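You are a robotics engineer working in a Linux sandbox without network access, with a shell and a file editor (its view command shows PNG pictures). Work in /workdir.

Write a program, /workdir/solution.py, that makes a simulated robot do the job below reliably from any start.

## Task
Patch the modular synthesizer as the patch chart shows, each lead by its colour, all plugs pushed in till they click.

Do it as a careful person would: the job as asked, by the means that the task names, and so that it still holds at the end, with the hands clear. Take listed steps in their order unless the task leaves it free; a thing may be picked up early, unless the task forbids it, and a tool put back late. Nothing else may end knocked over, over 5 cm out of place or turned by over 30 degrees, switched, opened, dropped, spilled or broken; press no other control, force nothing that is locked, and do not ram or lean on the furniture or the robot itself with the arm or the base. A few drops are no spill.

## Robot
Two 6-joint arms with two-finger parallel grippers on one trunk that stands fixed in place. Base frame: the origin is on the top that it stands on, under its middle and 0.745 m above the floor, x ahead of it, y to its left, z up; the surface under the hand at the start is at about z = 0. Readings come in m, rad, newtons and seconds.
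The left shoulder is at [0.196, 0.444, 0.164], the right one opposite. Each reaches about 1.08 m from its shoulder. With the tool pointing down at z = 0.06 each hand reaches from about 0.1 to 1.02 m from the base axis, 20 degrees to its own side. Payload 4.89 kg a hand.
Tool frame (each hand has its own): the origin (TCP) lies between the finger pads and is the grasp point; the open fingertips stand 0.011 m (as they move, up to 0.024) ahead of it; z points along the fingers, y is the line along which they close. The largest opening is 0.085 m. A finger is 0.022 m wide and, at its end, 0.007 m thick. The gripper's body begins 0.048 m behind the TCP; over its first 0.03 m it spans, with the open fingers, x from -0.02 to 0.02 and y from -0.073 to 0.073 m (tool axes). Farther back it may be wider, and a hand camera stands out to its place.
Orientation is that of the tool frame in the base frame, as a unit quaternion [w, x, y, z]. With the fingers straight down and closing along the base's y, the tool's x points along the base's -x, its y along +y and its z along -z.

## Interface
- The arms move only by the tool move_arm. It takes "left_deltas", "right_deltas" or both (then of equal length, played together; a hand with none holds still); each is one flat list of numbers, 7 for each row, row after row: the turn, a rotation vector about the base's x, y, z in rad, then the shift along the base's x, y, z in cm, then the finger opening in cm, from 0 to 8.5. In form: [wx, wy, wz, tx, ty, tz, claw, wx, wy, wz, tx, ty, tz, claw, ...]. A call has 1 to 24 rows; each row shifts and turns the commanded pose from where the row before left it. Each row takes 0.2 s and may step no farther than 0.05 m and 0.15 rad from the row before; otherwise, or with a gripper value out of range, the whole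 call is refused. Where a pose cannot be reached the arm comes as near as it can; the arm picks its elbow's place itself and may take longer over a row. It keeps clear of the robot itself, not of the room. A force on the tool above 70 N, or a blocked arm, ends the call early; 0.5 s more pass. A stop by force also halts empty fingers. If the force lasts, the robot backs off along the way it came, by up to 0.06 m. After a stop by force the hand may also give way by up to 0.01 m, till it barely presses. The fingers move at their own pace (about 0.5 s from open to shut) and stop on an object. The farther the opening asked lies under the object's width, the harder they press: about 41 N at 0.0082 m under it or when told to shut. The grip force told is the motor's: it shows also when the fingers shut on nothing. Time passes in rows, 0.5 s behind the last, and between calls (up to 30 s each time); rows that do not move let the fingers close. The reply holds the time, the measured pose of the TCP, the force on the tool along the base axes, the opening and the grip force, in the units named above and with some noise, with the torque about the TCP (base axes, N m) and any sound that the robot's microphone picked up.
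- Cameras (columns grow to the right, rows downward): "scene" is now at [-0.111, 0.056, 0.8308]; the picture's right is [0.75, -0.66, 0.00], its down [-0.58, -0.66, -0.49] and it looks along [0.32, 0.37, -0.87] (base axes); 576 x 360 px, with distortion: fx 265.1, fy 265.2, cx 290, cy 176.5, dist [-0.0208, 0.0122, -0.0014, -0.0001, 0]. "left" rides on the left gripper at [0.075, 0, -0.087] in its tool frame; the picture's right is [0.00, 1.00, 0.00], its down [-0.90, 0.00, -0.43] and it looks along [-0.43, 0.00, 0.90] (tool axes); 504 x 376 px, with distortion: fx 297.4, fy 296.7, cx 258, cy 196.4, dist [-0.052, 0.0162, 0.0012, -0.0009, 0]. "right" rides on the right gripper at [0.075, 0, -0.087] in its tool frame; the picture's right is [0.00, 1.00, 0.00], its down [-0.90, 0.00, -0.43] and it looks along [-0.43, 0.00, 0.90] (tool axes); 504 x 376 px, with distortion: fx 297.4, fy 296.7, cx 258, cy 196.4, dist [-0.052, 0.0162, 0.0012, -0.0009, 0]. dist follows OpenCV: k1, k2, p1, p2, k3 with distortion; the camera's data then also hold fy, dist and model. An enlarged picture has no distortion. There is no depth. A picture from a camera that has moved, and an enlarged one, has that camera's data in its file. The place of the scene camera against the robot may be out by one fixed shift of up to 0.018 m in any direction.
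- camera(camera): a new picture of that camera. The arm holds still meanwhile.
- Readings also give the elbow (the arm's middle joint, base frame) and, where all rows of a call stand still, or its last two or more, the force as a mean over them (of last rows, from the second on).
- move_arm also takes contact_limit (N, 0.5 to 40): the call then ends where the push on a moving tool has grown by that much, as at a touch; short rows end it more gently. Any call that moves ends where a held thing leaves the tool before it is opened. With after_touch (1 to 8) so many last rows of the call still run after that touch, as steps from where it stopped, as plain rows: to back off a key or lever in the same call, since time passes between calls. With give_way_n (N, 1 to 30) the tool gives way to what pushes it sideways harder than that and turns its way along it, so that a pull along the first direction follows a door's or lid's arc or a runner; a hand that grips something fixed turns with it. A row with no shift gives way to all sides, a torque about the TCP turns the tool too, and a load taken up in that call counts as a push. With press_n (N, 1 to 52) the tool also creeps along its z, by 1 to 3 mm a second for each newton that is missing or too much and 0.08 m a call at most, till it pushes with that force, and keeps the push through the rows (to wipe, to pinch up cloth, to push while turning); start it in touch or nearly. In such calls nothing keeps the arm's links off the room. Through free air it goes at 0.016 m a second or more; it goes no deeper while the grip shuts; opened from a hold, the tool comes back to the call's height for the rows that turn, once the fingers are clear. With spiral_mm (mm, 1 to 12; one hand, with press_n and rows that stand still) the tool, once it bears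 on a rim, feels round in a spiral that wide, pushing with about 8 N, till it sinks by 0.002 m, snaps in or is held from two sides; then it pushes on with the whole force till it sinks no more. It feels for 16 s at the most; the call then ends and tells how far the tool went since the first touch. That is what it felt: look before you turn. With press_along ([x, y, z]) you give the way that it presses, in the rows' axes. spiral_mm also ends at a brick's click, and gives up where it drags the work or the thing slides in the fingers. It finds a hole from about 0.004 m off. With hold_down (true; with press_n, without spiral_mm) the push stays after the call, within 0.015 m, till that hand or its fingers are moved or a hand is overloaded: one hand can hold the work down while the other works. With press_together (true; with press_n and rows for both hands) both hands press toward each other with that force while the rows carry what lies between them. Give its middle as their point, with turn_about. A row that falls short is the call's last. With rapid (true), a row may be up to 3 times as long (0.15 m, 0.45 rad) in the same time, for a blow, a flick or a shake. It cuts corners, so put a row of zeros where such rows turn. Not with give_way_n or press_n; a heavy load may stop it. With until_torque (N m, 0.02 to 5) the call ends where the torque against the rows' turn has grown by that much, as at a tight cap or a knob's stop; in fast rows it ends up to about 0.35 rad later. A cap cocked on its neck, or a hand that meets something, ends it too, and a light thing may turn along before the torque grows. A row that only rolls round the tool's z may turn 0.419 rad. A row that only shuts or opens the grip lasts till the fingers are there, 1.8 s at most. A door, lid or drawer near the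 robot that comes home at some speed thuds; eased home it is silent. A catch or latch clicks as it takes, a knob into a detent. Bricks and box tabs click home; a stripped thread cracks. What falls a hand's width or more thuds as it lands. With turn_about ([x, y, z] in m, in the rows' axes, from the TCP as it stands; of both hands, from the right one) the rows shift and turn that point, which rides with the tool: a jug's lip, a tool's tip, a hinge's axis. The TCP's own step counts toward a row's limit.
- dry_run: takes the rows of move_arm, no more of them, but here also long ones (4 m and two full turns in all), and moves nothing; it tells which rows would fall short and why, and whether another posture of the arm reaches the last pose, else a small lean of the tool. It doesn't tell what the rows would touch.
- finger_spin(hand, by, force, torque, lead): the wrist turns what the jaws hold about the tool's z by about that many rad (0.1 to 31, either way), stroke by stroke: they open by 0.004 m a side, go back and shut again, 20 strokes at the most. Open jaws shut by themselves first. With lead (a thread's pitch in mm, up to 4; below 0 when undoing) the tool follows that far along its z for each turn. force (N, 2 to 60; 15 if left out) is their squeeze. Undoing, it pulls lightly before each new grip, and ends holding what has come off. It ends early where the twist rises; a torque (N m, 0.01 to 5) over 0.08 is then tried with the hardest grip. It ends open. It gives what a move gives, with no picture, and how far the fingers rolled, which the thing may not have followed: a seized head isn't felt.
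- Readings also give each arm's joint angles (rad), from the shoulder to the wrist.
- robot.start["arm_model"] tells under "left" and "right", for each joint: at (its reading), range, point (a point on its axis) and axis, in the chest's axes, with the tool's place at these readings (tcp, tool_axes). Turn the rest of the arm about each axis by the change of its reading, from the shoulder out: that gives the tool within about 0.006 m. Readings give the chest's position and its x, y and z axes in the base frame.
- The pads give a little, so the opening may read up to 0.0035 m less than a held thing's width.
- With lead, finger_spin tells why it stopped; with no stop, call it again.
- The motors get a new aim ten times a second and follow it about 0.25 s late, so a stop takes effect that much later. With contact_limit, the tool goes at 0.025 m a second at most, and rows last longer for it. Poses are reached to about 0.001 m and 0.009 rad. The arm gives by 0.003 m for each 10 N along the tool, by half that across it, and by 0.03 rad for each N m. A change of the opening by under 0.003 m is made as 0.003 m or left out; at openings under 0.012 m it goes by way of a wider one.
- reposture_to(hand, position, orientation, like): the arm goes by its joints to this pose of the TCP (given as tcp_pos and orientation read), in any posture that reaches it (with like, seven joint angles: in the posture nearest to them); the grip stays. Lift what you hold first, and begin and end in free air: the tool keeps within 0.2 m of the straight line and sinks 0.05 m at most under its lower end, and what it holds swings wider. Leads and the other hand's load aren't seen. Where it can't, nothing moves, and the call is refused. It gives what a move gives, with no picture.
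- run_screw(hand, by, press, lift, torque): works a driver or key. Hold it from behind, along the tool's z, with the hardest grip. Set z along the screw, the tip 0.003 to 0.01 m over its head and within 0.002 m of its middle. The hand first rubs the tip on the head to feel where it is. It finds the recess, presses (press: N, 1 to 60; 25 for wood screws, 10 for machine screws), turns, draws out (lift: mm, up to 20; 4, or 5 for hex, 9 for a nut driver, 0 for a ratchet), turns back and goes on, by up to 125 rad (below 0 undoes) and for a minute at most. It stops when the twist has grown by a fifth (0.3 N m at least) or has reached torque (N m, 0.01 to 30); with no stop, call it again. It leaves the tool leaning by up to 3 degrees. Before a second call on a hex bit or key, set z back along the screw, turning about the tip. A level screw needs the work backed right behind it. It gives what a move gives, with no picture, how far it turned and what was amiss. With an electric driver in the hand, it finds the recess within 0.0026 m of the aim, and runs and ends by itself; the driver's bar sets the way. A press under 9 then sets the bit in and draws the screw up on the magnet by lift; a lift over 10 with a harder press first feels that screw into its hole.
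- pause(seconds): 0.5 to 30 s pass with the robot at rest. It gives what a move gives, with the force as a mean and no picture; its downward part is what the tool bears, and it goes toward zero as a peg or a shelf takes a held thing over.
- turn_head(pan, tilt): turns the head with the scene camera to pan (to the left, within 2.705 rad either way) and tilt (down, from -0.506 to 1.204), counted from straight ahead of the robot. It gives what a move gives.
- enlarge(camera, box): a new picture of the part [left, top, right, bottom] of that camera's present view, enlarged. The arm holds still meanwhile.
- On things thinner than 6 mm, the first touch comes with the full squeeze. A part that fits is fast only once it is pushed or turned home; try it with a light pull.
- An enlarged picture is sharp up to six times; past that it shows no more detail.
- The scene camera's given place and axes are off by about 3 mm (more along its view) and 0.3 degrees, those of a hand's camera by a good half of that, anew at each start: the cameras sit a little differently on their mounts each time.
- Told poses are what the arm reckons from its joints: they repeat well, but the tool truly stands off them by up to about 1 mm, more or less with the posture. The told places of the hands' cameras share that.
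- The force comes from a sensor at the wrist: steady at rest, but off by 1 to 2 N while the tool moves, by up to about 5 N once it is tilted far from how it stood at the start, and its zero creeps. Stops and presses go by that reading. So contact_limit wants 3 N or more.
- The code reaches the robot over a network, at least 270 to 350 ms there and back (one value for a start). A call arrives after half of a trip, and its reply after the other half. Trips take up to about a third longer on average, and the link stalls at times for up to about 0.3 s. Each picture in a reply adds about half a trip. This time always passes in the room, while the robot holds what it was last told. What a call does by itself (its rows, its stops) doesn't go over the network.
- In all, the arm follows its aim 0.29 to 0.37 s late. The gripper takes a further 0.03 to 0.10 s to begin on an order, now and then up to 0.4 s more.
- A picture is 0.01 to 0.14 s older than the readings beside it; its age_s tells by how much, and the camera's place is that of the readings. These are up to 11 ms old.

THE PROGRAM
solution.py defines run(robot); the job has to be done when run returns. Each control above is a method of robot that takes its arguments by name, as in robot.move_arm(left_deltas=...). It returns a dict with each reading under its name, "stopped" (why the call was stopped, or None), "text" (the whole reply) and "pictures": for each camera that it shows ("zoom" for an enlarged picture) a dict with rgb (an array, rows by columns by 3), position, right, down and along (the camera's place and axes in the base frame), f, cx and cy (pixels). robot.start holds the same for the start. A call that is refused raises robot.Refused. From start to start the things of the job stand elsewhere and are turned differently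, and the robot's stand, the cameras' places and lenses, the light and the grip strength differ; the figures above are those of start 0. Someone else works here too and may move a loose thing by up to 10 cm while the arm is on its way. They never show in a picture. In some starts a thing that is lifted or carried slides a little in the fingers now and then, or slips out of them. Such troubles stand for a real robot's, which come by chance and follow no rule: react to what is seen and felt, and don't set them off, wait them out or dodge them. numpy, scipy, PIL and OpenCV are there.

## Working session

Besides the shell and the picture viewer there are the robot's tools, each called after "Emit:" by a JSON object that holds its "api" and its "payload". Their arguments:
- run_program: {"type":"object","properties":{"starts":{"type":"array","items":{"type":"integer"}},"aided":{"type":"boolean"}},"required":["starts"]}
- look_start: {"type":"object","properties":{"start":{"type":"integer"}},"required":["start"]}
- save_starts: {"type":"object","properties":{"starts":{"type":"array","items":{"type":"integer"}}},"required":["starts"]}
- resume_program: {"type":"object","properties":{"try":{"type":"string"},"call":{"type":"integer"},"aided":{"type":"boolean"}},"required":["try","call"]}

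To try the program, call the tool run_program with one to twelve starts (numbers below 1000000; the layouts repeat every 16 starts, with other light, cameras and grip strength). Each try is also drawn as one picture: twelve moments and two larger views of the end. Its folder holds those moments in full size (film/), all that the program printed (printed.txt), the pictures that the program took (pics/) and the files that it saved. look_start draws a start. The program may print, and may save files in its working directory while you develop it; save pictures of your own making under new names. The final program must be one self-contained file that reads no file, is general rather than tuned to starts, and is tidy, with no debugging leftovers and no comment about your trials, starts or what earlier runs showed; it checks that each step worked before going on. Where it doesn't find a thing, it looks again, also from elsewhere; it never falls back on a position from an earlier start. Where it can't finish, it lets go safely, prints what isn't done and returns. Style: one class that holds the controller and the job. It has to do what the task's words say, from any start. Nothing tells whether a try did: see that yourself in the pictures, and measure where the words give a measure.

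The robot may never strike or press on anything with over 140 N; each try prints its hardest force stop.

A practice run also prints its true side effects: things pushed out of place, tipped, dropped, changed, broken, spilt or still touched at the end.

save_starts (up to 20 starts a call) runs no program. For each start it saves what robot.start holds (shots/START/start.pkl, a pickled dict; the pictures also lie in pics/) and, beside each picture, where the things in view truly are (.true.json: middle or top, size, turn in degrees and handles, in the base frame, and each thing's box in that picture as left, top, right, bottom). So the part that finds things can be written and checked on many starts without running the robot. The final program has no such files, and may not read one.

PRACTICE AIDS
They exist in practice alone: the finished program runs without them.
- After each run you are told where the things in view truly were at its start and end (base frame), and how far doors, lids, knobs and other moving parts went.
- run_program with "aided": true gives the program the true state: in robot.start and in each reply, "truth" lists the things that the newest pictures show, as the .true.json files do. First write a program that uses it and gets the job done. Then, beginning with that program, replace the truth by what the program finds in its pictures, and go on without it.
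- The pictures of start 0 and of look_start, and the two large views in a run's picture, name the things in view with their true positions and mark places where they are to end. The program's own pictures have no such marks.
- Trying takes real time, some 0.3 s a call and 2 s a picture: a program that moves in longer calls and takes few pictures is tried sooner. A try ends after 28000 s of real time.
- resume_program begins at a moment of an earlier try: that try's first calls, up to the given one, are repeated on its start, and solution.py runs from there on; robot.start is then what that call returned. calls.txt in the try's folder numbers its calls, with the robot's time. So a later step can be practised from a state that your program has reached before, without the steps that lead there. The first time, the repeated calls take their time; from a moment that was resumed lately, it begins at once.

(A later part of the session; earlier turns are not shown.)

```bash
cd /workdir && cat src/c_see.py src/d_plug.py
```

```text
    # ------------------------------------------------------------------ pictures

    def look(self, target=None, width=None):
        """A picture of the left hand's camera: all of its view, or this many metres round a target."""
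        rows, columns = self.lens["rgb"].shape[:2]
        size = np.array([columns, rows], float)
        position, rotation = self.pose("left")
        middle, half, depth = size / 2, size / 2, (position + rotation @ self.eye)[2]
        if target is not None:
            x, y, depth = (rotation.T @ (target - position) - self.eye) @ self.eye_axes
            half = half * np.clip(self.lens["f"] * width / depth / columns, 1 / 6, 1)
            middle = np.array([self.lens["cx"], self.lens["cy"]]) + self.lens["f"] * np.array([x, y]) / depth
            middle = np.clip(middle, half, size - half)
        box = np.clip([middle - half, middle + half], 0, size).ravel().tolist()
        view = self.call("enlarge", camera="left", box=box)["pictures"]["zoom"]
        return dict(view, scale=view["f"] / depth)

    def camera(self, view, error=None):
        """Where the camera of a view stood and its axes, with the error of its mount taken out."""
        error = self.eye_error if error is None else error
        axes = np.column_stack([view["right"], view["down"], view["along"]])
        return view["position"] + axes @ error[:3], axes @ turn(error[3:])

    def project(self, view, points, error=None):
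        origin, axes = self.camera(view, error)
        p = (points - origin) @ axes
        return view["f"] * p[..., :2] / np.maximum(p[..., 2:], 1e-3) + [view["cx"], view["cy"]]

    def ray(self, view, pixels):
        origin, axes = self.camera(view)
        return origin, unit((pixels - np.array([view["cx"], view["cy"]])) / view["f"] @ axes[:, :2].T + axes[:, 2])

    def aim(self, target, distance, sight=-UP, turns=np.radians(np.arange(-180, 180, 20))):
        """Takes the camera to this distance from a target, looking about this way, the hand turned by one of these."""
        slant, azimuth, yaw = grid((0, 0.15, 0.3, 0.5), np.radians(np.arange(0, 360, 45)), turns)
        sights = unit(unit(sight) + slant[:, None] * heading(azimuth))
        rotations = frame(sights, -heading(yaw)) @ frame(self.eye_axes @ [0, -0.2, 1], X).T
        positions = target - distance * sights - rotations @ self.eye
        joints = self.inverse("left", positions, rotations)
        centres, radii, part = self.body("left", joints)
        arm, thick = centres[:, part < WRIST_1] - target, radii[part < WRIST_1]
        nearest = np.clip(dot(arm, sights[:, None]), -distance, 0)[..., None] * sights[:, None]
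        in_sight = np.maximum(0.05 - (np.linalg.norm(arm - nearest, axis=-1) - thick).min(1), 0)
        in_cords = np.maximum(0.05 - (self.jack_distance(arm + target, 0.1) - thick).min(1), 0) if self.seated else 0
        costs = np.nan_to_num(5 * slant + np.abs(joints - self.joints("left")).max(1) + 50 * in_sight + 30 * in_cords)
        costs[(self.leeway("left", joints) < 0.008) | ((slant == 0) & (azimuth > 0))] = np.inf
        self.travel_to_best("left", positions, rotations, costs)

    def set_white(self, view):
        """Takes the camera's colour cast from the grey things in a view."""
        rgb = view["rgb"].reshape(-1, 3).astype(float)
        top = rgb.max(1)
        grey = rgb[(top > 60) & (top < 230) & (rgb.min(1) > 0.78 * top)]
        if len(grey) > 1000:
            self.white = np.median(grey / grey.mean(1, keepdims=True), 0)

    def tint(self, view, colour):
        """How surely each pixel of a view has a lead's colour, from 0 to 1."""
        if colour not in view:
            rgb = np.minimum(view["rgb"] / self.white * self.white.max() / 255, 1)
            rgb = cv2.GaussianBlur(rgb.astype(np.float32), (0, 0), 0.6)
            hue, saturation, value = cv2.split(cv2.cvtColor(rgb, cv2.COLOR_RGB2HSV))
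            middle, tolerance = COLOURS[colour]
            saturation *= (np.clip((tolerance - np.abs((hue - middle + 180) % 360 - 180)) / 4, 0, 1)
                           * np.clip((value - 0.05) / 0.05, 0, 1))
            peak = np.minimum(cv2.dilate(saturation, np.ones((7, 7))), 0.8)
            glare = np.sort(rgb, 2)[..., 1] > 0.95
            tint = np.clip((saturation - np.where(glare, 0.14, np.maximum(0.58 * peak, 0.22))) / 0.12, 0, 1)
            view[colour] = np.maximum(tint, self.highlights((value > 0.95) & (tint < 0.8), tint > 0.5, view["scale"]))
        return view[colour]

    @staticmethod
    def highlights(pale, coloured, scale):
        """Those pale patches that fit on a plug and that its colour borders on for a good part."""
        count, patches, stats, _ = cv2.connectedComponentsWithStats(pale.astype(np.uint8))
        grown = cv2.dilate(patches.astype(np.float32), np.ones((3, 3))).astype(int)
        border = (grown > 0) & ~pale
        bordered = np.bincount(grown[border], coloured[border] - 0.35, count) > 0
        return (bordered & (stats[:, cv2.CC_STAT_AREA] < 0.0004 * scale ** 2))[patches]

    # ------------------------------------------------------------------ the synthesizer and its chart

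    @staticmethod
    def drawn(points):
        """Where the chart's drawing has points of the panel, in the chart's frame."""
        return DRAWING_MIDDLE + DRAWING_SCALE * (points[:, :1] * heading(0, CHART_LEAN) + points[:, 1:2] * Y)

    def match_modules(self, view, on_chart):
        """Finds the light and dark modules, on the panel or in the chart's drawing: the score and the place."""
        def pattern(cell):
            u, v = grid(np.arange(-0.08 + cell / 2, 0.08, cell), np.arange(-0.17 + cell / 2, 0.17, cell))
            points = np.column_stack([u, v, np.full(len(u), PANEL_Z)])
            shade = np.where(np.floor(v / MODULE) % 2 == 1, 1.0, 0.2)
            shade[np.linalg.norm(points[:, None] - KNOBS, axis=-1).min(1) < 0.008] = 0.2
            shade[(np.abs(v) > 2 * MODULE) | (np.abs(u) > 0.074)] = 1.0 if on_chart else 0.3
            return self.drawn(points) if on_chart else points, unit(shade - shade.mean())

        def scores(points, shade, middles, yaw):
            seen = sample(grey, self.project(view, placed(points, (0, 0, yaw)) + middles[:, None] * [1, 1, 0]))
            inside = np.isfinite(seen)
            seen = np.nan_to_num(seen - np.nansum(seen, 1, keepdims=True) / np.maximum(inside.sum(1, keepdims=True), 1))
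            return seen @ shade / (np.linalg.norm(seen, axis=1) + 1.0)

        grey = gaussian_filter(view["rgb"].mean(2), 1.5)
        rows, columns = grey.shape
        origin, rays = self.ray(view, np.column_stack(grid(np.arange(0.15 * columns, 0.85 * columns, 8),
                                                           np.arange(0.1 * rows, 0.85 * rows, 8))))
        rays = rays[rays[:, 2] < -0.3]
        middles = origin + rays * ((DRAWING_MIDDLE[2] if on_chart else PANEL_Z) - origin[2]) / rays[:, 2:]
        yaws = np.radians(np.arange(-48, 49, 8))
        for cell, step in ((0.0132, 0.003), (0.004, 0.0007), (0.003, 0)):
            table = np.array([scores(*pattern(cell), middles, yaw) for yaw in yaws])
            best_yaw, best = np.unravel_index(table.argmax(), table.shape)
            place = np.r_[middles[best, :2], yaws[best_yaw]]
            offsets = step * np.arange(-4, 5)
            middles, yaws = middles[best] + np.column_stack(grid(offsets, offsets, [0])), place[2] + 8 * offsets
        return table.max(), place

    def read_chart(self, view, place):
        """The chart's leads in the legend's order, each as its colour and two jacks; None if unclear."""
        offsets = np.arange(-0.004, 0.0041, 0.001)
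        shifts = np.column_stack(grid(offsets, offsets, [0]))
        disc = np.vstack([r * heading(np.linspace(0, 2 * np.pi, 8, endpoint=False)) for r in (0.001, 0.002)])

        def cover(spots, colour):
            points = (spots[:, None, None] + shifts[:, None] + disc).reshape(-1, 3)
            seen = sample(self.tint(view, colour), self.project(view, placed(self.drawn(points), place)), 0)
            return seen.reshape(len(spots), len(shifts), -1).mean(-1)

        dots = np.array([cover(JACKS, colour) for colour in COLOURS])
        dots = dots[..., dots.max(0).sum(0).argmax()]
        dots = dots > np.maximum(0.4 * dots.max(1, keepdims=True), 0.2)
        rows = np.array([cover(LEGEND, colour).mean(1) for colour in COLOURS])
        order = rows.argmax(0)
        if (dots.sum(1) != 2).any() or dots.sum(0).max() > 1 or len(set(order)) < len(COLOURS) or rows.max(0).min() < 0.4:
            return None
        return [(list(COLOURS)[k], np.flatnonzero(dots[k]).tolist()) for k in order]

    def find_marks(self, view, place, marks, reach=0.016):
        """The pixels of those of these jacks and knobs that a view shows within reach of where they are expected."""
        def round_about(radius):
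            return sample(grey, self.project(view, centres[:, None] + radius * circle))

        def contrast(difference):
            return np.tanh(np.nan_to_num(difference)).mean(1)

        grey = gaussian_filter(view["rgb"].mean(2), 0.7)
        circle = heading(np.linspace(0, 2 * np.pi, 32, endpoint=False))
        found = {}
        for mark, centre in zip(marks, placed(MARKS[marks], place)):
            if np.isnan(sample(grey, self.project(view, centre + 0.008 * circle))).any():
                continue
            band = np.clip(1.2 * np.linalg.norm(centre - view["position"]) / view["f"], 0.0004, 0.001)
            for offsets in (np.arange(-reach, reach, 0.0005), np.linspace(-0.0005, 0.0005, 15)):
                centres = centre + np.column_stack(grid(offsets, offsets, [0]))
                if mark < len(JACKS):
                    scores = sum(np.abs(contrast((round_about(r - band) - round_about(r + band)) / 40)) for r in (RING, HOLE))
                else:
                    ground = round_about(DIAL - 2 * band) + round_about(DIAL + 2 * band)
                    scores = 2 * np.abs(contrast((2 * round_about(DIAL) - ground) / 20))
                best = scores.argmax()
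                centre = centres[best]
            if scores[best] > 0.9:
                found[mark] = self.project(view, centre)
        return found

    def fit_panel(self, views, place, calibrate=False):
        """Fits the synthesizer's place to its marks and, if asked, the camera's mount too. None if too few agree."""
        free = [mark for mark in range(len(MARKS)) if mark not in self.seated]
        seen = [(view, marks) for view in views if (marks := self.find_marks(view, place, free))]

        def misses(p):
            error = p[3:] if calibrate else None
            return np.vstack([(self.project(view, placed(MARKS[list(marks)], p), error) - list(marks.values()))
                              * np.linalg.norm(view["position"] - [p[0], p[1], PANEL_Z]) / view["f"]
                              for view, marks in seen])

        def residuals(p):
            return np.r_[misses(p).ravel() / 0.0003, p[3:] / np.repeat([0.001, 0.002], 3)[:len(p) - 3]]

        if sum(len(marks) for _, marks in seen) < 3:
            return None
        start = np.r_[place, self.eye_error] if calibrate else place
        fit = least_squares(residuals, start, loss="soft_l1", x_scale=1e-3).x
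        good = np.linalg.norm(misses(fit), axis=1) < 0.001
        self.note("panel", fit * 1000, good.sum(), len(good), np.median(np.abs(misses(fit))) * 1000)
        if good.sum() < max(3, 0.55 * len(good)):
            return None
        if calibrate:
            self.eye_error = fit[3:]
        return fit[:3]

    # ------------------------------------------------------------------ seeing plugs

    def plug_score(self, views, colour, fronts, axes):
        """How well plugs at these poses fit the coloured shapes in the views; 1 is perfect."""
        inside = [(s, w) for s in (2, 7, 12, 17, 22) for w in (-4.3, 0, 4.3)] + [(s, 0) for s in (27, 30, 33)]
        outside = [(s, w) for s in (2, 12, 22) for w in (-8, 8)] + [(s, w) for s in (30, 35) for w in (-5.5, 5.5)]
        outside += [(s, w) for s in (-5, -9) for w in (-3, 0, 3)]
        back, aside = 0.001 * np.array(inside + outside).T[..., None]
        weights = np.r_[np.full(len(inside), 1 / len(inside)), np.full(len(outside), -1 / len(outside))]
        total = 0
        for view in views:
            across = unit(np.cross(axes, fronts - view["position"]))
            points = fronts[:, None] - back * axes[:, None] + aside * across[:, None]
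            total += sample(self.tint(view, colour), self.project(view, points), 0) @ weights
        return total / len(views)

    def outline(self, view, front, axis):
        """Points on a plug's outline in a view, and the outward directions there in the picture."""
        sight = unit(front - BARREL / 2 * axis - view["position"])
        across = unit(np.cross(axis, sight))
        ends = self.project(view, np.array([front - BARREL * axis, front, front + 0.005 * across]))
        forward = unit(ends[1] - ends[0])
        sideways = unit(ends[2] - ends[1] - forward * dot(ends[2] - ends[1], forward))
        circle = heading(np.linspace(0, 2 * np.pi, 96, endpoint=False))[:, :2] @ [across, np.cross(axis, across)]
        rims = np.vstack([front - s * axis + r * circle for s, r in BARREL_RIMS])
        angles = np.radians([25, 35, 45, 55, 65, 75, 108, 116, 124] + [5, 15] * int(dot(axis, sight) > 0))
        angles = np.r_[angles, -angles][:, None]
        normals = np.cos(angles) * forward + np.sin(angles) * sideways
        points = rims[(normals @ self.project(view, rims).T).argmax(1)]
        sides = [(s, BARREL_RADIUS) for s in np.arange(0.002, 0.0225, 0.002)]
        sides += [(s, np.interp(s, *SLEEVE_RIMS.T)) for s in (0.03, 0.0315, 0.033, 0.0345)]
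        return (np.vstack([points] + [front - s * axis + sign * r * across for s, r in sides for sign in (1, -1)]),
                np.vstack([normals] + [sideways, -sideways] * len(sides)))

    def find_edges(self, view, colour, points, normals, reach):
        """Where the colour ends near outline points: the pixels, and which of them were found."""
        scale = view["f"] / np.linalg.norm(points[0] - view["position"])
        offsets = np.linspace(-1, 1, 41) * max(reach * scale, 2.5)
        pixels = self.project(view, points)
        lines = pixels[:, None] + offsets[:, None] * normals[:, None]
        step, tint = 0.7 * normals[:, None], self.tint(view, colour)
        channels = gaussian_filter(view["rgb"].astype(float), (0.8, 0.8, 0)).transpose(2, 0, 1)
        fall = np.nan_to_num(np.linalg.norm([sample(c, lines - step) - sample(c, lines + step) for c in channels], axis=0))
        fall *= (sample(tint, lines - 4 * step, 0) > 0.3) & (sample(tint, lines + 4 * step, 1) < 0.7)
        peak = fall.max(1, keepdims=True)
        weight = np.maximum(fall - 0.7 * peak, 0) * (np.abs(offsets - offsets[fall.argmax(1), None]) < 2) + 1e-9
        found = (peak[:, 0] > 3) & (np.abs(fall.argmax(1) - 20) < 20)
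        return pixels + (weight @ offsets / weight.sum(1))[:, None] * normals, found

    def fit_plug(self, views, colour, front, axis, shifts, turns):
        """Refines a plug's pose; shifts and turns hold, as rows, how far it may well be off. Gives the score too."""
        def moved(p):
            middle = front - BARREL / 2 * axis + p[..., :3] @ shifts
            pointing = turn(p[..., 3:] @ turns) @ axis
            return middle + BARREL / 2 * pointing, pointing

        best = np.zeros(6)
        for spread in (1.2, 0.8, 0.5, 0.3, 0.2, 0.1):
            tries = np.vstack([best, best + spread * self.random.normal(size=(500, 6))])
            best = tries[(self.plug_score(views, colour, *moved(tries)) - 0.008 * dot(tries, tries)).argmax()]
        for reach in (0.002, 0.001, 0.0006):
            here, pointing = moved(best)
            matches = []
            for view in views:
                points, normals = self.outline(view, here, pointing)
                edges, found = self.find_edges(view, colour, points, normals, reach)
                body = (points[found] - here) @ turn(best[3:] @ turns)
                noise = 0.4 + 0.00015 * view["f"] / np.linalg.norm(here - view["position"])
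                matches.append((view, body, normals[found] / noise, edges[found]))

            def residuals(p):
                origin, rotation = moved(p)[0], turn(p[3:] @ turns)
                return np.concatenate([dot(self.project(view, origin + body @ rotation.T) - edges, normals)
                                       for view, body, normals, edges in matches] + [p])

            best = least_squares(residuals, best, loss="soft_l1").x
        front, axis = moved(best)
        return self.plug_score(views, colour, front[None], axis[None])[0], front, axis

    def support(self, points):
        """The height of what lies under points: the panel or the table."""
        return PANEL_Z * (np.abs(local(points, self.synth))[..., :2] < CASE[:2]).all(-1)

    def spot_plugs(self, views, colour):
        """The loose plugs of a colour in the first view, placed with the help of the others; the likeliest first."""
        view, stereo = views[0], len(views) > 1
        mask = cv2.morphologyEx((self.tint(view, colour) > 0.5).astype(np.uint8), cv2.MORPH_CLOSE, np.ones((2, 2)))
        scale = view["f"] / view["position"][2]
        for jack in (j for j, c in self.seated.items() if c == colour):
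            foot, top = self.project(view, placed(JACKS[jack] + [0 * UP, 0.028 * UP], self.synth))
            if np.abs([foot, top]).max() < 1e4:
                cv2.line(mask, foot.astype(int).tolist(), top.astype(int).tolist(), 0, int(0.02 * scale) + 1)
        thickness = cv2.GaussianBlur(cv2.distanceTransform(mask, cv2.DIST_L2, 5), (0, 0), 0.002 * scale)
        found = []
        for _ in range(30):
            row, column = np.unravel_index(thickness.argmax(), thickness.shape)
            radius = thickness[row, column]
            if radius < 0.0024 * scale:
                break
            cv2.circle(thickness, (int(column), int(row)), int(max(3.5 * radius, 0.016 * scale)), 0, -1)
            origin, ray = self.ray(view, np.array([column, row]))
            heights = BARREL_RADIUS + np.arange(0.15, -0.001, -0.005)
            middles = origin + ray * (heights[:, None] - origin[2]) / min(ray[2], -0.1)
            aloft = heights - BARREL_RADIUS - self.support(middles)
            possible = np.logical_and.accumulate((self.chart_distance(middles) > 0) & (aloft > -0.001))
            possible &= (box_distance(middles, *BENCH) < 0) & (stereo | (aloft < 0.001))
            if not possible.any():
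                continue
            tilts = np.radians([0, -25, 25, -50, -75] if stereo else [0])
            k, azimuth, tilt, slide = grid(np.flatnonzero(possible), np.radians(np.arange(0, 360, 12)), tilts,
                                           (-0.004, 0, 0.004))
            axes = heading(azimuth, tilt)
            fronts = middles[k] + (BARREL / 2 + slide[:, None]) * axes
            scores = self.plug_score(views, colour, fronts, axes)
            best = (scores - 0.5 * aloft[k] - 0.05 * np.abs(tilt)).argmax()
            if scores[best] > 0.5:
                found.append((scores[best], fronts[best], axes[best]))
        found.sort(key=lambda plug: -plug[0])
        middles = [front - BARREL / 2 * axis for _, front, axis in found]
        return [plug for k, plug in enumerate(found) if all(np.linalg.norm(middles[k] - m) > 0.024 for m in middles[:k])]

    def trace_cord(self, views, colour, front, axis):
        """Follows a plug's cord through the views, as far as two of them show it: points a STRIDE apart from the sleeve on."""
        def seen(points):
            return np.array([sample(ridge, self.project(view, points), 0) for ridge, view in zip(ridges, views)])

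        ridges = [gaussian_filter(self.tint(view, colour), CORD_RADIUS * view["scale"]) for view in views]
        paths, scores = (front - np.outer([PLUG_BODY - STRIDE, PLUG_BODY], axis))[None], np.zeros(1)
        for _ in range(11):
            k = self.random.integers(len(paths), size=8000)
            bends = self.random.normal(0, 0.25, (len(k), 3))
            points = paths[k, -1] + STRIDE * unit(unit(paths[k, -1] - paths[k, -2]) + bends)
            totals = scores[k] + np.minimum(seen(points), 0.68).mean(0) - 0.2 * dot(bends, bends) - (self.obstacle_distance(points) < 0)
            best = totals.argsort()[-300:]
            paths, scores = np.concatenate([paths[k[best]], points[best, None]], 1), totals[best]
        path = paths[-1, 1:]
        return path[np.logical_and.accumulate((seen(path) > 0.4).sum(0) > 1)]

    def front_edge(self, view, colour, front, axis):
        """How far a plug's front lies ahead of where it is expected, along its axis, and how clearly it shows."""
        points, normals = self.outline(view, front, axis)
        forward = unit(np.diff(self.project(view, np.array([front, front + PIN * axis])), axis=0)[0])
        arc = normals @ forward > 0.45
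        slides = np.arange(-0.014, 0.014, 0.0001)
        pixels = self.project(view, points[arc] + slides[:, None, None] * axis)
        millimetre = 0.001 * view["f"] / np.linalg.norm(front - view["position"]) * normals[arc]
        tint = self.tint(view, colour)
        inside, outside = (np.mean([sample(tint, pixels + d * millimetre, 0) for d in steps], 0)
                           for steps in ((-0.15, -0.4, -1, -2.5), (0.15, 0.4, 1)))
        clearness = (inside - outside).mean(1)
        return slides[clearness.argmax()], clearness.max()

    def cord_at(self, foot):
        """Whether a cord runs between the held plug and its jack. One that is merely in the line of sight looks too thick."""
        view = self.look(foot, 0.06)
        self.keep(view, ("foot", foot))
        swing, height = grid(np.radians(np.arange(-70, 71, 5)), np.linspace(0.002, self.held_plug()[0][2] - PANEL_Z - 0.002, 3))
        nearest = 0.0065 * unit((view["position"] - foot) * [1, 1, 0])
        pixels = self.project(view, foot + turn(np.outer(swing, UP)) @ nearest + np.outer(height, UP))
        radius = CORD_RADIUS * view["scale"]
        disc = cv2.getStructuringElement(cv2.MORPH_ELLIPSE, (2 * int(radius) + 1,) * 2)
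        covered = 0
        for colour in COLOURS:
            inside = cv2.distanceTransform((self.tint(view, colour) > 0.5).astype(np.uint8), cv2.DIST_L2, 5) / radius
            covered += np.mean((sample(inside, pixels, 0) > 0.5) & (sample(cv2.dilate(inside, disc), pixels, 0) < 1.25))
        self.note("cord at", round(100 * covered), self.held_plug()[0][2] - PANEL_Z)
        return covered > 0.08

    def check_hold(self, colour):
        """Looks whether the plug in the left hand has slid along itself; notes it and returns how far."""
        position, rotation = self.pose("left")
        front, axis = position + rotation @ self.hold[0], rotation @ self.hold[1]
        view = self.look(front - 0.008 * axis, 0.085)
        slide, clearness = self.front_edge(view, colour, front, axis)
        self.note("held", slide * 1000, float(clearness), self.true_hold(colour))
        self.keep(view, colour)
        if not self.holds("left", BARREL_RADIUS):
            raise Trouble(f"the {colour} plug has slipped from the fingers")
        if clearness < 0.65 or abs(slide) < 0.0012:
            return 0.0
        self.hold = self.hold[0] + slide * self.hold[1], self.hold[1]
        return abs(slide)
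```

```bash
cd /workdir && sed -n 1,330p src/e_job.py
```

```text
    # ------------------------------------------------------------------ finding things

    def overviews(self, middle, sight):
        """Yields wide views of a place and of its surroundings."""
        for dx, dy in ((0, 0), (0, 0.12), (0, -0.12), (0.1, 0), (-0.08, 0), (0.08, 0.2), (0.08, -0.2)):
            with suppress(NoWay):
                self.aim(middle + [dx, dy, 0], 0.44, sight, turns=(0, -0.3, 0.3))
                yield self.look()

    def find_chart(self):
        """Finds the chart and, the first time, reads the leads from it."""
        self.chart = None
        for view in self.overviews(np.array([0.49, 0.46, 0.11]), 0.4 * X - UP):
            self.set_white(view)
            score, place = self.match_modules(view, on_chart=True)
            if score > 0.7 and not self.leads:
                self.leads = self.read_chart(self.look(placed(self.drawn(np.array([[-0.06, 0.01]])), place)[0], 0.42), place)
            self.note("chart", score, place, self.leads)
            if score > 0.7 and self.leads:
                self.chart = place
                return
        raise Trouble("the patch chart cannot be read")

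    def find_synth(self):
        """Finds the synthesizer from above, then measures its jacks, and the camera's mount, from close by."""
        for view in self.overviews(np.array([0.3, 0.45, PANEL_Z]), 0.15 * X - UP):
            score, place = self.match_modules(view, on_chart=False)
            self.note("synth", score, place)
            place = self.fit_panel([self.look(placed(PANEL_Z * UP, place), 0.38)], place)
            if score < 0.5 or place is None:
                continue
            self.synth, views = place, []
            for y, turns in ((0.08, [0]), (-0.08, [0]), (0.08, [-1.5, -1.2, -0.9]), (-0.08, [1.5, 1.2, 0.9])):
                target = placed(np.array([-0.025, y, PANEL_Z]), place)
                with suppress(NoWay):
                    self.aim(target, 0.28 + 0.06 * bool(self.seated), turns=turns)
                    views.append(self.look(target, 0.2))
            place = self.fit_panel(views, place, calibrate=True)
            if place is not None:
                self.synth = place
                return
        raise Trouble("the synthesizer is not to be found")

    def survey(self):
        """Looks whether the chart and the synthesizer stand where they stood; finds them if not."""
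        chart_stands, place = False, None
        if self.chart is not None and self.synth is not None:
            middle, legend = placed(PANEL_Z * UP, self.synth), placed(self.drawn(LEGEND), self.chart)
            with suppress(NoWay):
                self.aim(0.5 * (middle + legend.mean(0)), 0.5, 0.1 * X - UP, turns=(0, -0.3, 0.3))
                place = self.fit_panel([self.look(middle, 0.38)], self.synth)
                view = self.look(legend.mean(0), 0.2)
                dots = [sample(cv2.dilate(self.tint(view, colour), np.ones((21, 21))), self.project(view, dot[None]), 0)[0]
                        for (colour, _), dot in zip(self.leads, legend)]
                chart_stands = np.median(dots) > 0.5
                self.note("legend", np.array(dots))
        if not chart_stands:
            self.find_chart()
        if place is None:
            self.find_synth()
        else:
            self.synth = place

    def side_views(self, middle, axis, distance, width):
        """Yields views of a place from across a plug's axis, then from along it, wherever nothing is in the way."""
        across = unit(np.cross(UP, axis))
        across *= np.sign(dot(across, middle - self.pose("left")[0]) + 1e-9)
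        along = np.cross(UP, across)
        for lean in (across, -across, along, -along):
            sight = 0.3 * lean - UP
            if self.obstacle_distance(middle - np.outer(np.arange(0.02, 0.2, 0.01), sight)).min() > 0.004:
                with suppress(NoWay):
                    self.aim(middle, distance, sight)
                    yield self.look(middle, width)

    def measure_plug(self, colour, front, axis):
        """Looks at a spotted plug from two sides or more; returns its front, its axis and the views, or None."""
        rated = []
        for view in self.side_views(front - BARREL / 2 * axis, axis, 0.23, 0.15):
            rated.append((max([plug[0] for plug in self.spot_plugs([view], colour)], default=0), view))
            rated.sort(key=lambda pair: -pair[0])
            if len(rated) < 2:
                continue
            views = [view for _, view in rated[:2]]
            for _, front, axis in self.spot_plugs(views, colour):
                turns = 0.12 * frame(axis, UP).T * [[1], [1], [0.01]]
                score, front, axis = self.fit_plug(views, colour, front, axis, 0.003 * np.eye(3), turns)
                self.note("measured", score, front, axis, self.true_plug(colour, front, axis))
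                in_jack = axis[2] < -0.6 and np.linalg.norm(placed(JACKS, self.synth) - front, axis=1).min() < PIN
                if score > 0.7 and self.obstacle_distance(front - BARREL / 2 * axis) > 0.002 and not in_jack:
                    return front, axis, views
            if rated[0][0] < 0.6:
                break
        return None

    def note_clutter(self, view, colour):
        """Notes where a view has the leads of other colours lying."""
        others = np.max([self.tint(view, other) for other in COLOURS if other != colour], 0)
        origin, rays = self.ray(view, np.argwhere(others > 0.5)[:, ::-1])
        points = origin - rays * origin[2] / np.minimum(rays[:, 2:], -0.1)
        self.clutter = np.unique(np.vstack([self.clutter, points[box_distance(points, *BENCH) < 0].round(2)]), axis=0)

    def loose_plugs(self, colour):
        """Yields the loose plugs of a colour as measured, looking first beyond their end of the synthesizer."""
        def in_reach(point, margin):
            return self.tether is None or np.linalg.norm((point - self.tether)[:2]) < SLACK + TAIL + margin

        tried, self.clutter = [], np.zeros((0, 3))
        for x, y in ((0, 0.27), (-0.12, 0.29), (0, 0.08), (0.12, 0.29), (-0.1, 0.12), (0, -0.08), (0, -0.27), (0, 0.4)):
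            place = placed(np.array([x, y * self.end, 0]), self.synth)
            if not in_reach(place, 0.06):
                continue
            try:
                self.aim(place, 0.4)
            except NoWay:
                continue
            view = self.look()
            self.note_clutter(view, colour)
            spotted = [(score, front, axis) for score, front, axis in self.spot_plugs([view], colour)
                       if score > 0.6 - 0.03 * self.setbacks and in_reach(front, 0.1)
                       and sum(np.linalg.norm(front - other) < 0.015 for other in tried) < 2]
            spotted.sort(key=lambda plug: np.linalg.norm(plug[1] - place) - plug[0])
            self.note("spotted", [(round(float(s), 2), f.round(3).tolist()) for s, f, _ in spotted])
            for _, front, axis in spotted[:3]:
                tried.append(front)
                if plug := self.measure_plug(colour, front, axis):
                    yield plug

    def standing_out(self, views, jack):
        """How far the plug in a jack stands out: infinite if the jack is empty, None if the views do not tell."""
        colour, foot = self.seated[jack], placed(JACKS[jack], self.synth)
        edges = [self.front_edge(view, colour, foot, -UP) for view in views if unit(view["position"] - foot)[2] < 0.95]
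        heights = [-slide for slide, clearness in edges if clearness > (0.5 if abs(slide) < 0.001 else 0.7)]
        self.note("inspected", jack, np.array(edges) * [1000, 1] if edges else None, self.true_plug(colour, foot, -UP))
        if heights and (min(heights) < PROUD or len(heights) > 1 or len(views) > 3):
            return min(heights)
        coloured = max(self.plug_score([view], colour, foot[None], -UP[None])[0] for view in views) > 0.4
        if not coloured and sum(bool(self.find_marks(view, self.synth, [jack], 0.001)) for view in views) > 1:
            return np.inf
        return None

    def inspect(self):
        """How far each seated plug stands out of its jack, as far as views from several sides tell."""
        heights = {}
        for end in (1, -1):
            target, views = placed(np.array([-0.015, end * MODULE, PANEL_Z + 0.015]), self.synth), []
            jacks = [jack for jack in self.seated if JACKS[jack, 1] * end > 0]
            for lean in ([0, 0.7, 0], [-0.6, 0.2, 0], [-0.3, -0.7, 0], [0.4, 0.5, 0], [-0.5, 0.6, 0]):
                if all(jack in heights for jack in jacks):
                    break
                with suppress(NoWay):
                    self.aim(target, 0.33, turn(self.synth[2] * UP) @ lean - UP)
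                    views.append(self.look(target, 0.2))
                place = self.fit_panel(views, self.synth) if len(views) > 1 else None
                if place is not None:
                    self.synth = place
                    heights.update({jack: height for jack in jacks if (height := self.standing_out(views, jack)) is not None})
        return heights

    # ------------------------------------------------------------------ fetching plugs

    def holds(self, hand, radius):
        return self.claw[hand] == 0 and abs(self.state[hand + "_finger_gap"] - 2 * radius) < 0.0017

    def crowding(self, views, front, axis, place):
        """How much lies in the way of fingers that come down on a plug this far behind its front, from 0 to 1."""
        back, aside = grid(place + np.linspace(-0.011, 0.011, 9), np.outer([1, -1], [0.0095, 0.0125, 0.0155, 0.0185]).ravel())
        points = front - np.outer(back, axis) + np.outer(aside, unit(np.cross(UP, axis)))
        return np.max([sample(self.tint(view, colour), self.project(view, points), 0)
                       for view in views for colour in COLOURS], 0).mean()

    def pick(self, colour, front, axis, place):
        """Lifts a loose plug, gripped this far behind its front, as squarely and as nearly from above as there is room for."""
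        angle, roll, overlap = grid(np.radians([90, 82, 74, 66, 58, 50, 98, 106]),
                                    np.radians([0, 5, -5, 10, -10, 15, -15, 20, -20, 30, -30, 45, -45, 90, -90, 135, -135, 180]),
                                    (0.008, 0.006, 0.0046, 0.0035, 0.0025, 0.0015, 0.0005, -0.001))
        bite = overlap + 0.006 * np.abs(np.cos(angle)) - 0.002 * (place > BARREL)
        hold = hold_for(angle, place, overlap)
        sides = turn(roll[:, None] * axis) @ frame(axis, UP)[:, 0]
        positions, rotations = gripping(front, axis, sides, hold)
        above = positions - 0.07 * rotations[..., 2]
        joints = self.inverse("left", np.array([positions, above]), np.array([rotations] * 2))
        wide, narrow = (self.leeway("left", joints, opening).min(0) > 0 for opening in (OPEN, NARROW))
        costs = (np.abs(angle - np.pi / 2) + np.arccos(-rotations[:, 2, 2].clip(-1, 1))
                 + 300 * np.maximum(0.006 - bite, 0) + 0.3 * ~wide)
        costs[~narrow | (bite < 0.0012)] = np.inf
        k = self.travel_to_best("left", above, rotations, self.varied(costs))
        hold = hold[0][k], hold[1][k]
        self.claw["left"] = OPEN if wide[k] else NARROW
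        self.note("pick", place, np.degrees([angle[k], roll[k]]), overlap[k], wide[k])
        if place < PLUG_BODY:
            view = self.look(front - BARREL / 2 * axis, 0.1)
            score, seen, pointing = self.fit_plug([view], colour, front, axis, np.diag([0.002, 0.002, 0.0002]),
                                                  np.diag([0.01, 0.01, 0.05]))
            self.note("   seen", score, (seen - front) * 1000)
            if score < 0.3:
                raise Trouble(f"the {colour} plug is no longer where it was")
            if score > 0.6:
                front, axis = np.r_[seen[:2], front[2]], pointing
        position, rotation = gripping(front, axis, sides[k], hold)
        self.balked = place == PICK
        self.reach("left", position - 0.012 * rotation[:, 2], rotation, step=0.02, contact_limit=8)
        self.line("left", position, rotation, step=0.003, contact_limit=8)
        if dot(position - self.pose("left")[0], rotation[:, 2]) > 0.003:
            raise Trouble(f"the fingers do not get round the {colour} plug")
        gap = self.grip("left", 0)
        self.tell("gripped")
        if not (self.holds("left", BARREL_RADIUS) if place == PICK else gap > 0.0015):
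            raise Trouble(f"the fingers missed the {colour} plug")
        self.hold = hold
        if self.shift("left", 0.04 * UP, step=0.005, contact_limit=10)["stopped"]:
            self.line("left", position, step=0.01)
            self.hold = None
            raise Trouble(f"the {colour} plug does not come along")
        self.balked = False
        if self.tether is None:     # draws the cord out from under the synthesizer, should it lie there
            way = np.clip(0.4 - self.end * local(front, self.synth)[1], 0, 0.1)
            self.advance("left", way * self.outward(), step=0.01)

    def move_aside(self, colour, front, axis):
        """Takes an awkwardly placed plug, or its cord, wherever the fingers get at it, and lays it in the clear.

        False if they get at it nowhere.
        """
        middle = front - 0.05 * axis
        middle[2] = np.clip(middle[2], 0.02, 0.08)
        views = list(self.side_views(middle, axis, 0.28, 0.25))
        if not views:
            return False
        cord = self.trace_cord(views, colour, front, axis)
        self.keep(views[0], ("cord", views, colour, front, axis, cord))
        grips = [(front, axis, 0.008), (front, axis, 0.03)]
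        for k in range(1, len(cord) - 1):
            onward, place = unit(cord[k - 1] - cord[k + 1]), PLUG_BODY + k * STRIDE
            grips.append((cord[k] + place * onward, onward, place))
        costs = np.array([4 * self.crowding(views, *grip) + 5 * abs(grip[2] - 0.03) for grip in grips])
        self.note("aside", len(views), costs.round(2), local(cord, self.synth) * 1000)
        for k in self.varied(costs).argsort():
            try:
                self.pick(colour, *grips[k])
            except NoWay:
                continue
            self.put_down("left")
            return True
        return False

    def fetch(self, colour, moves=0):
        """Finds a loose plug of a colour and picks it up by its barrel; moves counts how often it was laid aside for that."""
        for front, axis, views in self.loose_plugs(colour):
            awkward = not moves and (self.balked or self.crowding(views, front, axis, PICK) > 0.05)
            if awkward and self.move_aside(colour, front, axis):
                return self.fetch(colour, moves + 1)
            with suppress(NoWay):
                return self.pick(colour, front, axis, PICK)
            if moves < 2 and not awkward and self.move_aside(colour, front, axis):
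                return self.fetch(colour, moves + 1)
        raise Trouble(f"no {colour} plug is found within reach")

    def outward(self):
        return heading(self.synth[2] + self.end * np.pi / 2)

    def clearings(self):
        """Places beyond the synthesizer's end at which to lay a plug down, and what speaks against each."""
        x, y = grid(np.arange(-0.1, 0.09, 0.02), (0.3, 0.27, 0.24, 0.21))
        spots, nearer = (placed(np.column_stack([x, (y - by) * self.end, 0 * x]), self.synth) for by in (0, 0.05))
        room = np.linalg.norm(np.array([spots, nearer])[:, :, None] - self.clutter, axis=-1).min((0, 2), initial=1)
        room = np.minimum(room, self.chart_distance(spots) - 0.02)
        return spots, self.varied(20 * np.maximum(0.055 - room, 0) + 2 * np.abs(x - 0.02) + 15 * (0.3 - y))

    def put_down(self, hand):
        """Lays the plug in a hand in the clear, its pin pointing away, or as near to that as arm and cord allow."""
        spots, costs = self.clearings()
        k, height, azimuth, slope = grid(costs.argsort(), (0.02, 0.04, 0.07, 0.11), np.radians(np.arange(0, 360, 40)), (0, 0.4, 0.9))
        axes = heading(azimuth, -slope if hand == "left" else slope + 0.3)
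        fronts = spots[k] + np.outer(height, UP) + BARREL / 2 * axes
        positions, rotations = gripping(fronts, axes, UP, self.hold) if hand == "left" else self.vise_pose(fronts, axes)
        joints = self.inverse(hand, positions, rotations)
        costs = costs[k] + 10 * height + 0.3 * slope - 0.5 * axes @ self.outward() + 0.2 * np.abs(joints - self.joints(hand)).max(1)
        if self.tether is not None:
            costs += 100 * np.maximum(np.linalg.norm(fronts - TAIL * axes - self.tether, axis=1) - SLACK, 0)
        best = costs.argsort()[:1200]
        best = best[self.leeway(hand, joints[best]) > 0.003]
        self.travel_to_best(hand, positions[best], rotations[best], costs[best])
        self.advance(hand, -0.06 * UP, step=0.01, contact_limit=5)
        self.note("put down", self.pose(hand)[0], local(self.pose(hand)[0], self.synth))
        self.hold = None
        self.back_off(hand)

    def vise_poses(self, near):
        """Poses of a plug at which the right hand can hold it while the left one swings round: the best first."""
        x, y, z, azimuth, elevation = grid(np.arange(0.2, 0.47, 0.02), np.arange(0.02, 0.69, 0.03), np.arange(0.18, 0.31, 0.03),
                                           np.radians([-135, -120, -105, -90, -80, -70]), (0, 0.15, 0.35))
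        fronts, axes = np.column_stack([x, y, z]), heading(azimuth, elevation)
        costs = np.linalg.norm(fronts - near, axis=1) + 0.03 * np.abs(azimuth + np.pi / 2) + 0.05 * np.abs(elevation - 0.15)
        if self.tether is not None:
            excess = np.linalg.norm(fronts - TAIL * axes - self.tether, axis=1) - SLACK
            costs += np.select([excess > 0.025, excess > 0], [np.inf, 1 + 20 * excess])
        halfway, last = hold_for(*HALFWAY_GRIP), hold_for(*PLUG_GRIP)
        checks = [(self.hold, 0), (last, 0), (halfway, 0), (self.hold, 0.06), (last, 0.06)]
        found = []
        for batch in np.array_split(np.argsort(costs)[:np.isfinite(costs).sum()], 100):
            for hold, back in checks:
                left = self.inverse("left", *gripping(fronts[batch], axes[batch], UP, hold))
                right = self.inverse("right", *self.vise_pose(fronts[batch], axes[batch], back))
                batch = batch[np.minimum(self.leeway("left", left, OPEN, right), self.leeway("right", right, OPEN, left)) > 0.008]
            found += batch.tolist()
            if len(found) > 20:
                break
        return fronts[found], axes[found]

    @staticmethod
    def vise_pose(front, axis, back=0.0):
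        """The right hand's pose that has a plug's pin between its fingertips, or this far before them."""
        return front + (FINGERTIP + 0.004 + back) * axis, frame(-axis, np.cross(UP, axis))

    def held_plug(self):
        """The front and the axis of the plug in the left hand."""
        position, rotation = self.pose("left")
        return position + rotation @ self.hold[0], rotation @ self.hold[1]

    def pass_to_right(self, colour, near):
        """Has the right hand take hold of the pin of the plug that the left one holds."""
        fronts, axes = self.vise_poses(near)
        k = self.travel_to_best("left", *gripping(fronts, axes, UP, self.hold), self.varied(0.01 * np.arange(len(fronts))))
        self.note("vise", fronts[k], axes[k])
        self.travel("right", *self.vise_pose(fronts[k], axes[k], 0.06))
        self.check_hold(colour)
        self.reach("right", *self.vise_pose(*self.held_plug(), 0.02), step=0.02)
        self.reach("right", *self.vise_pose(*self.held_plug()), step=0.005, contact_limit=6)
        self.grip("right", 0)
```

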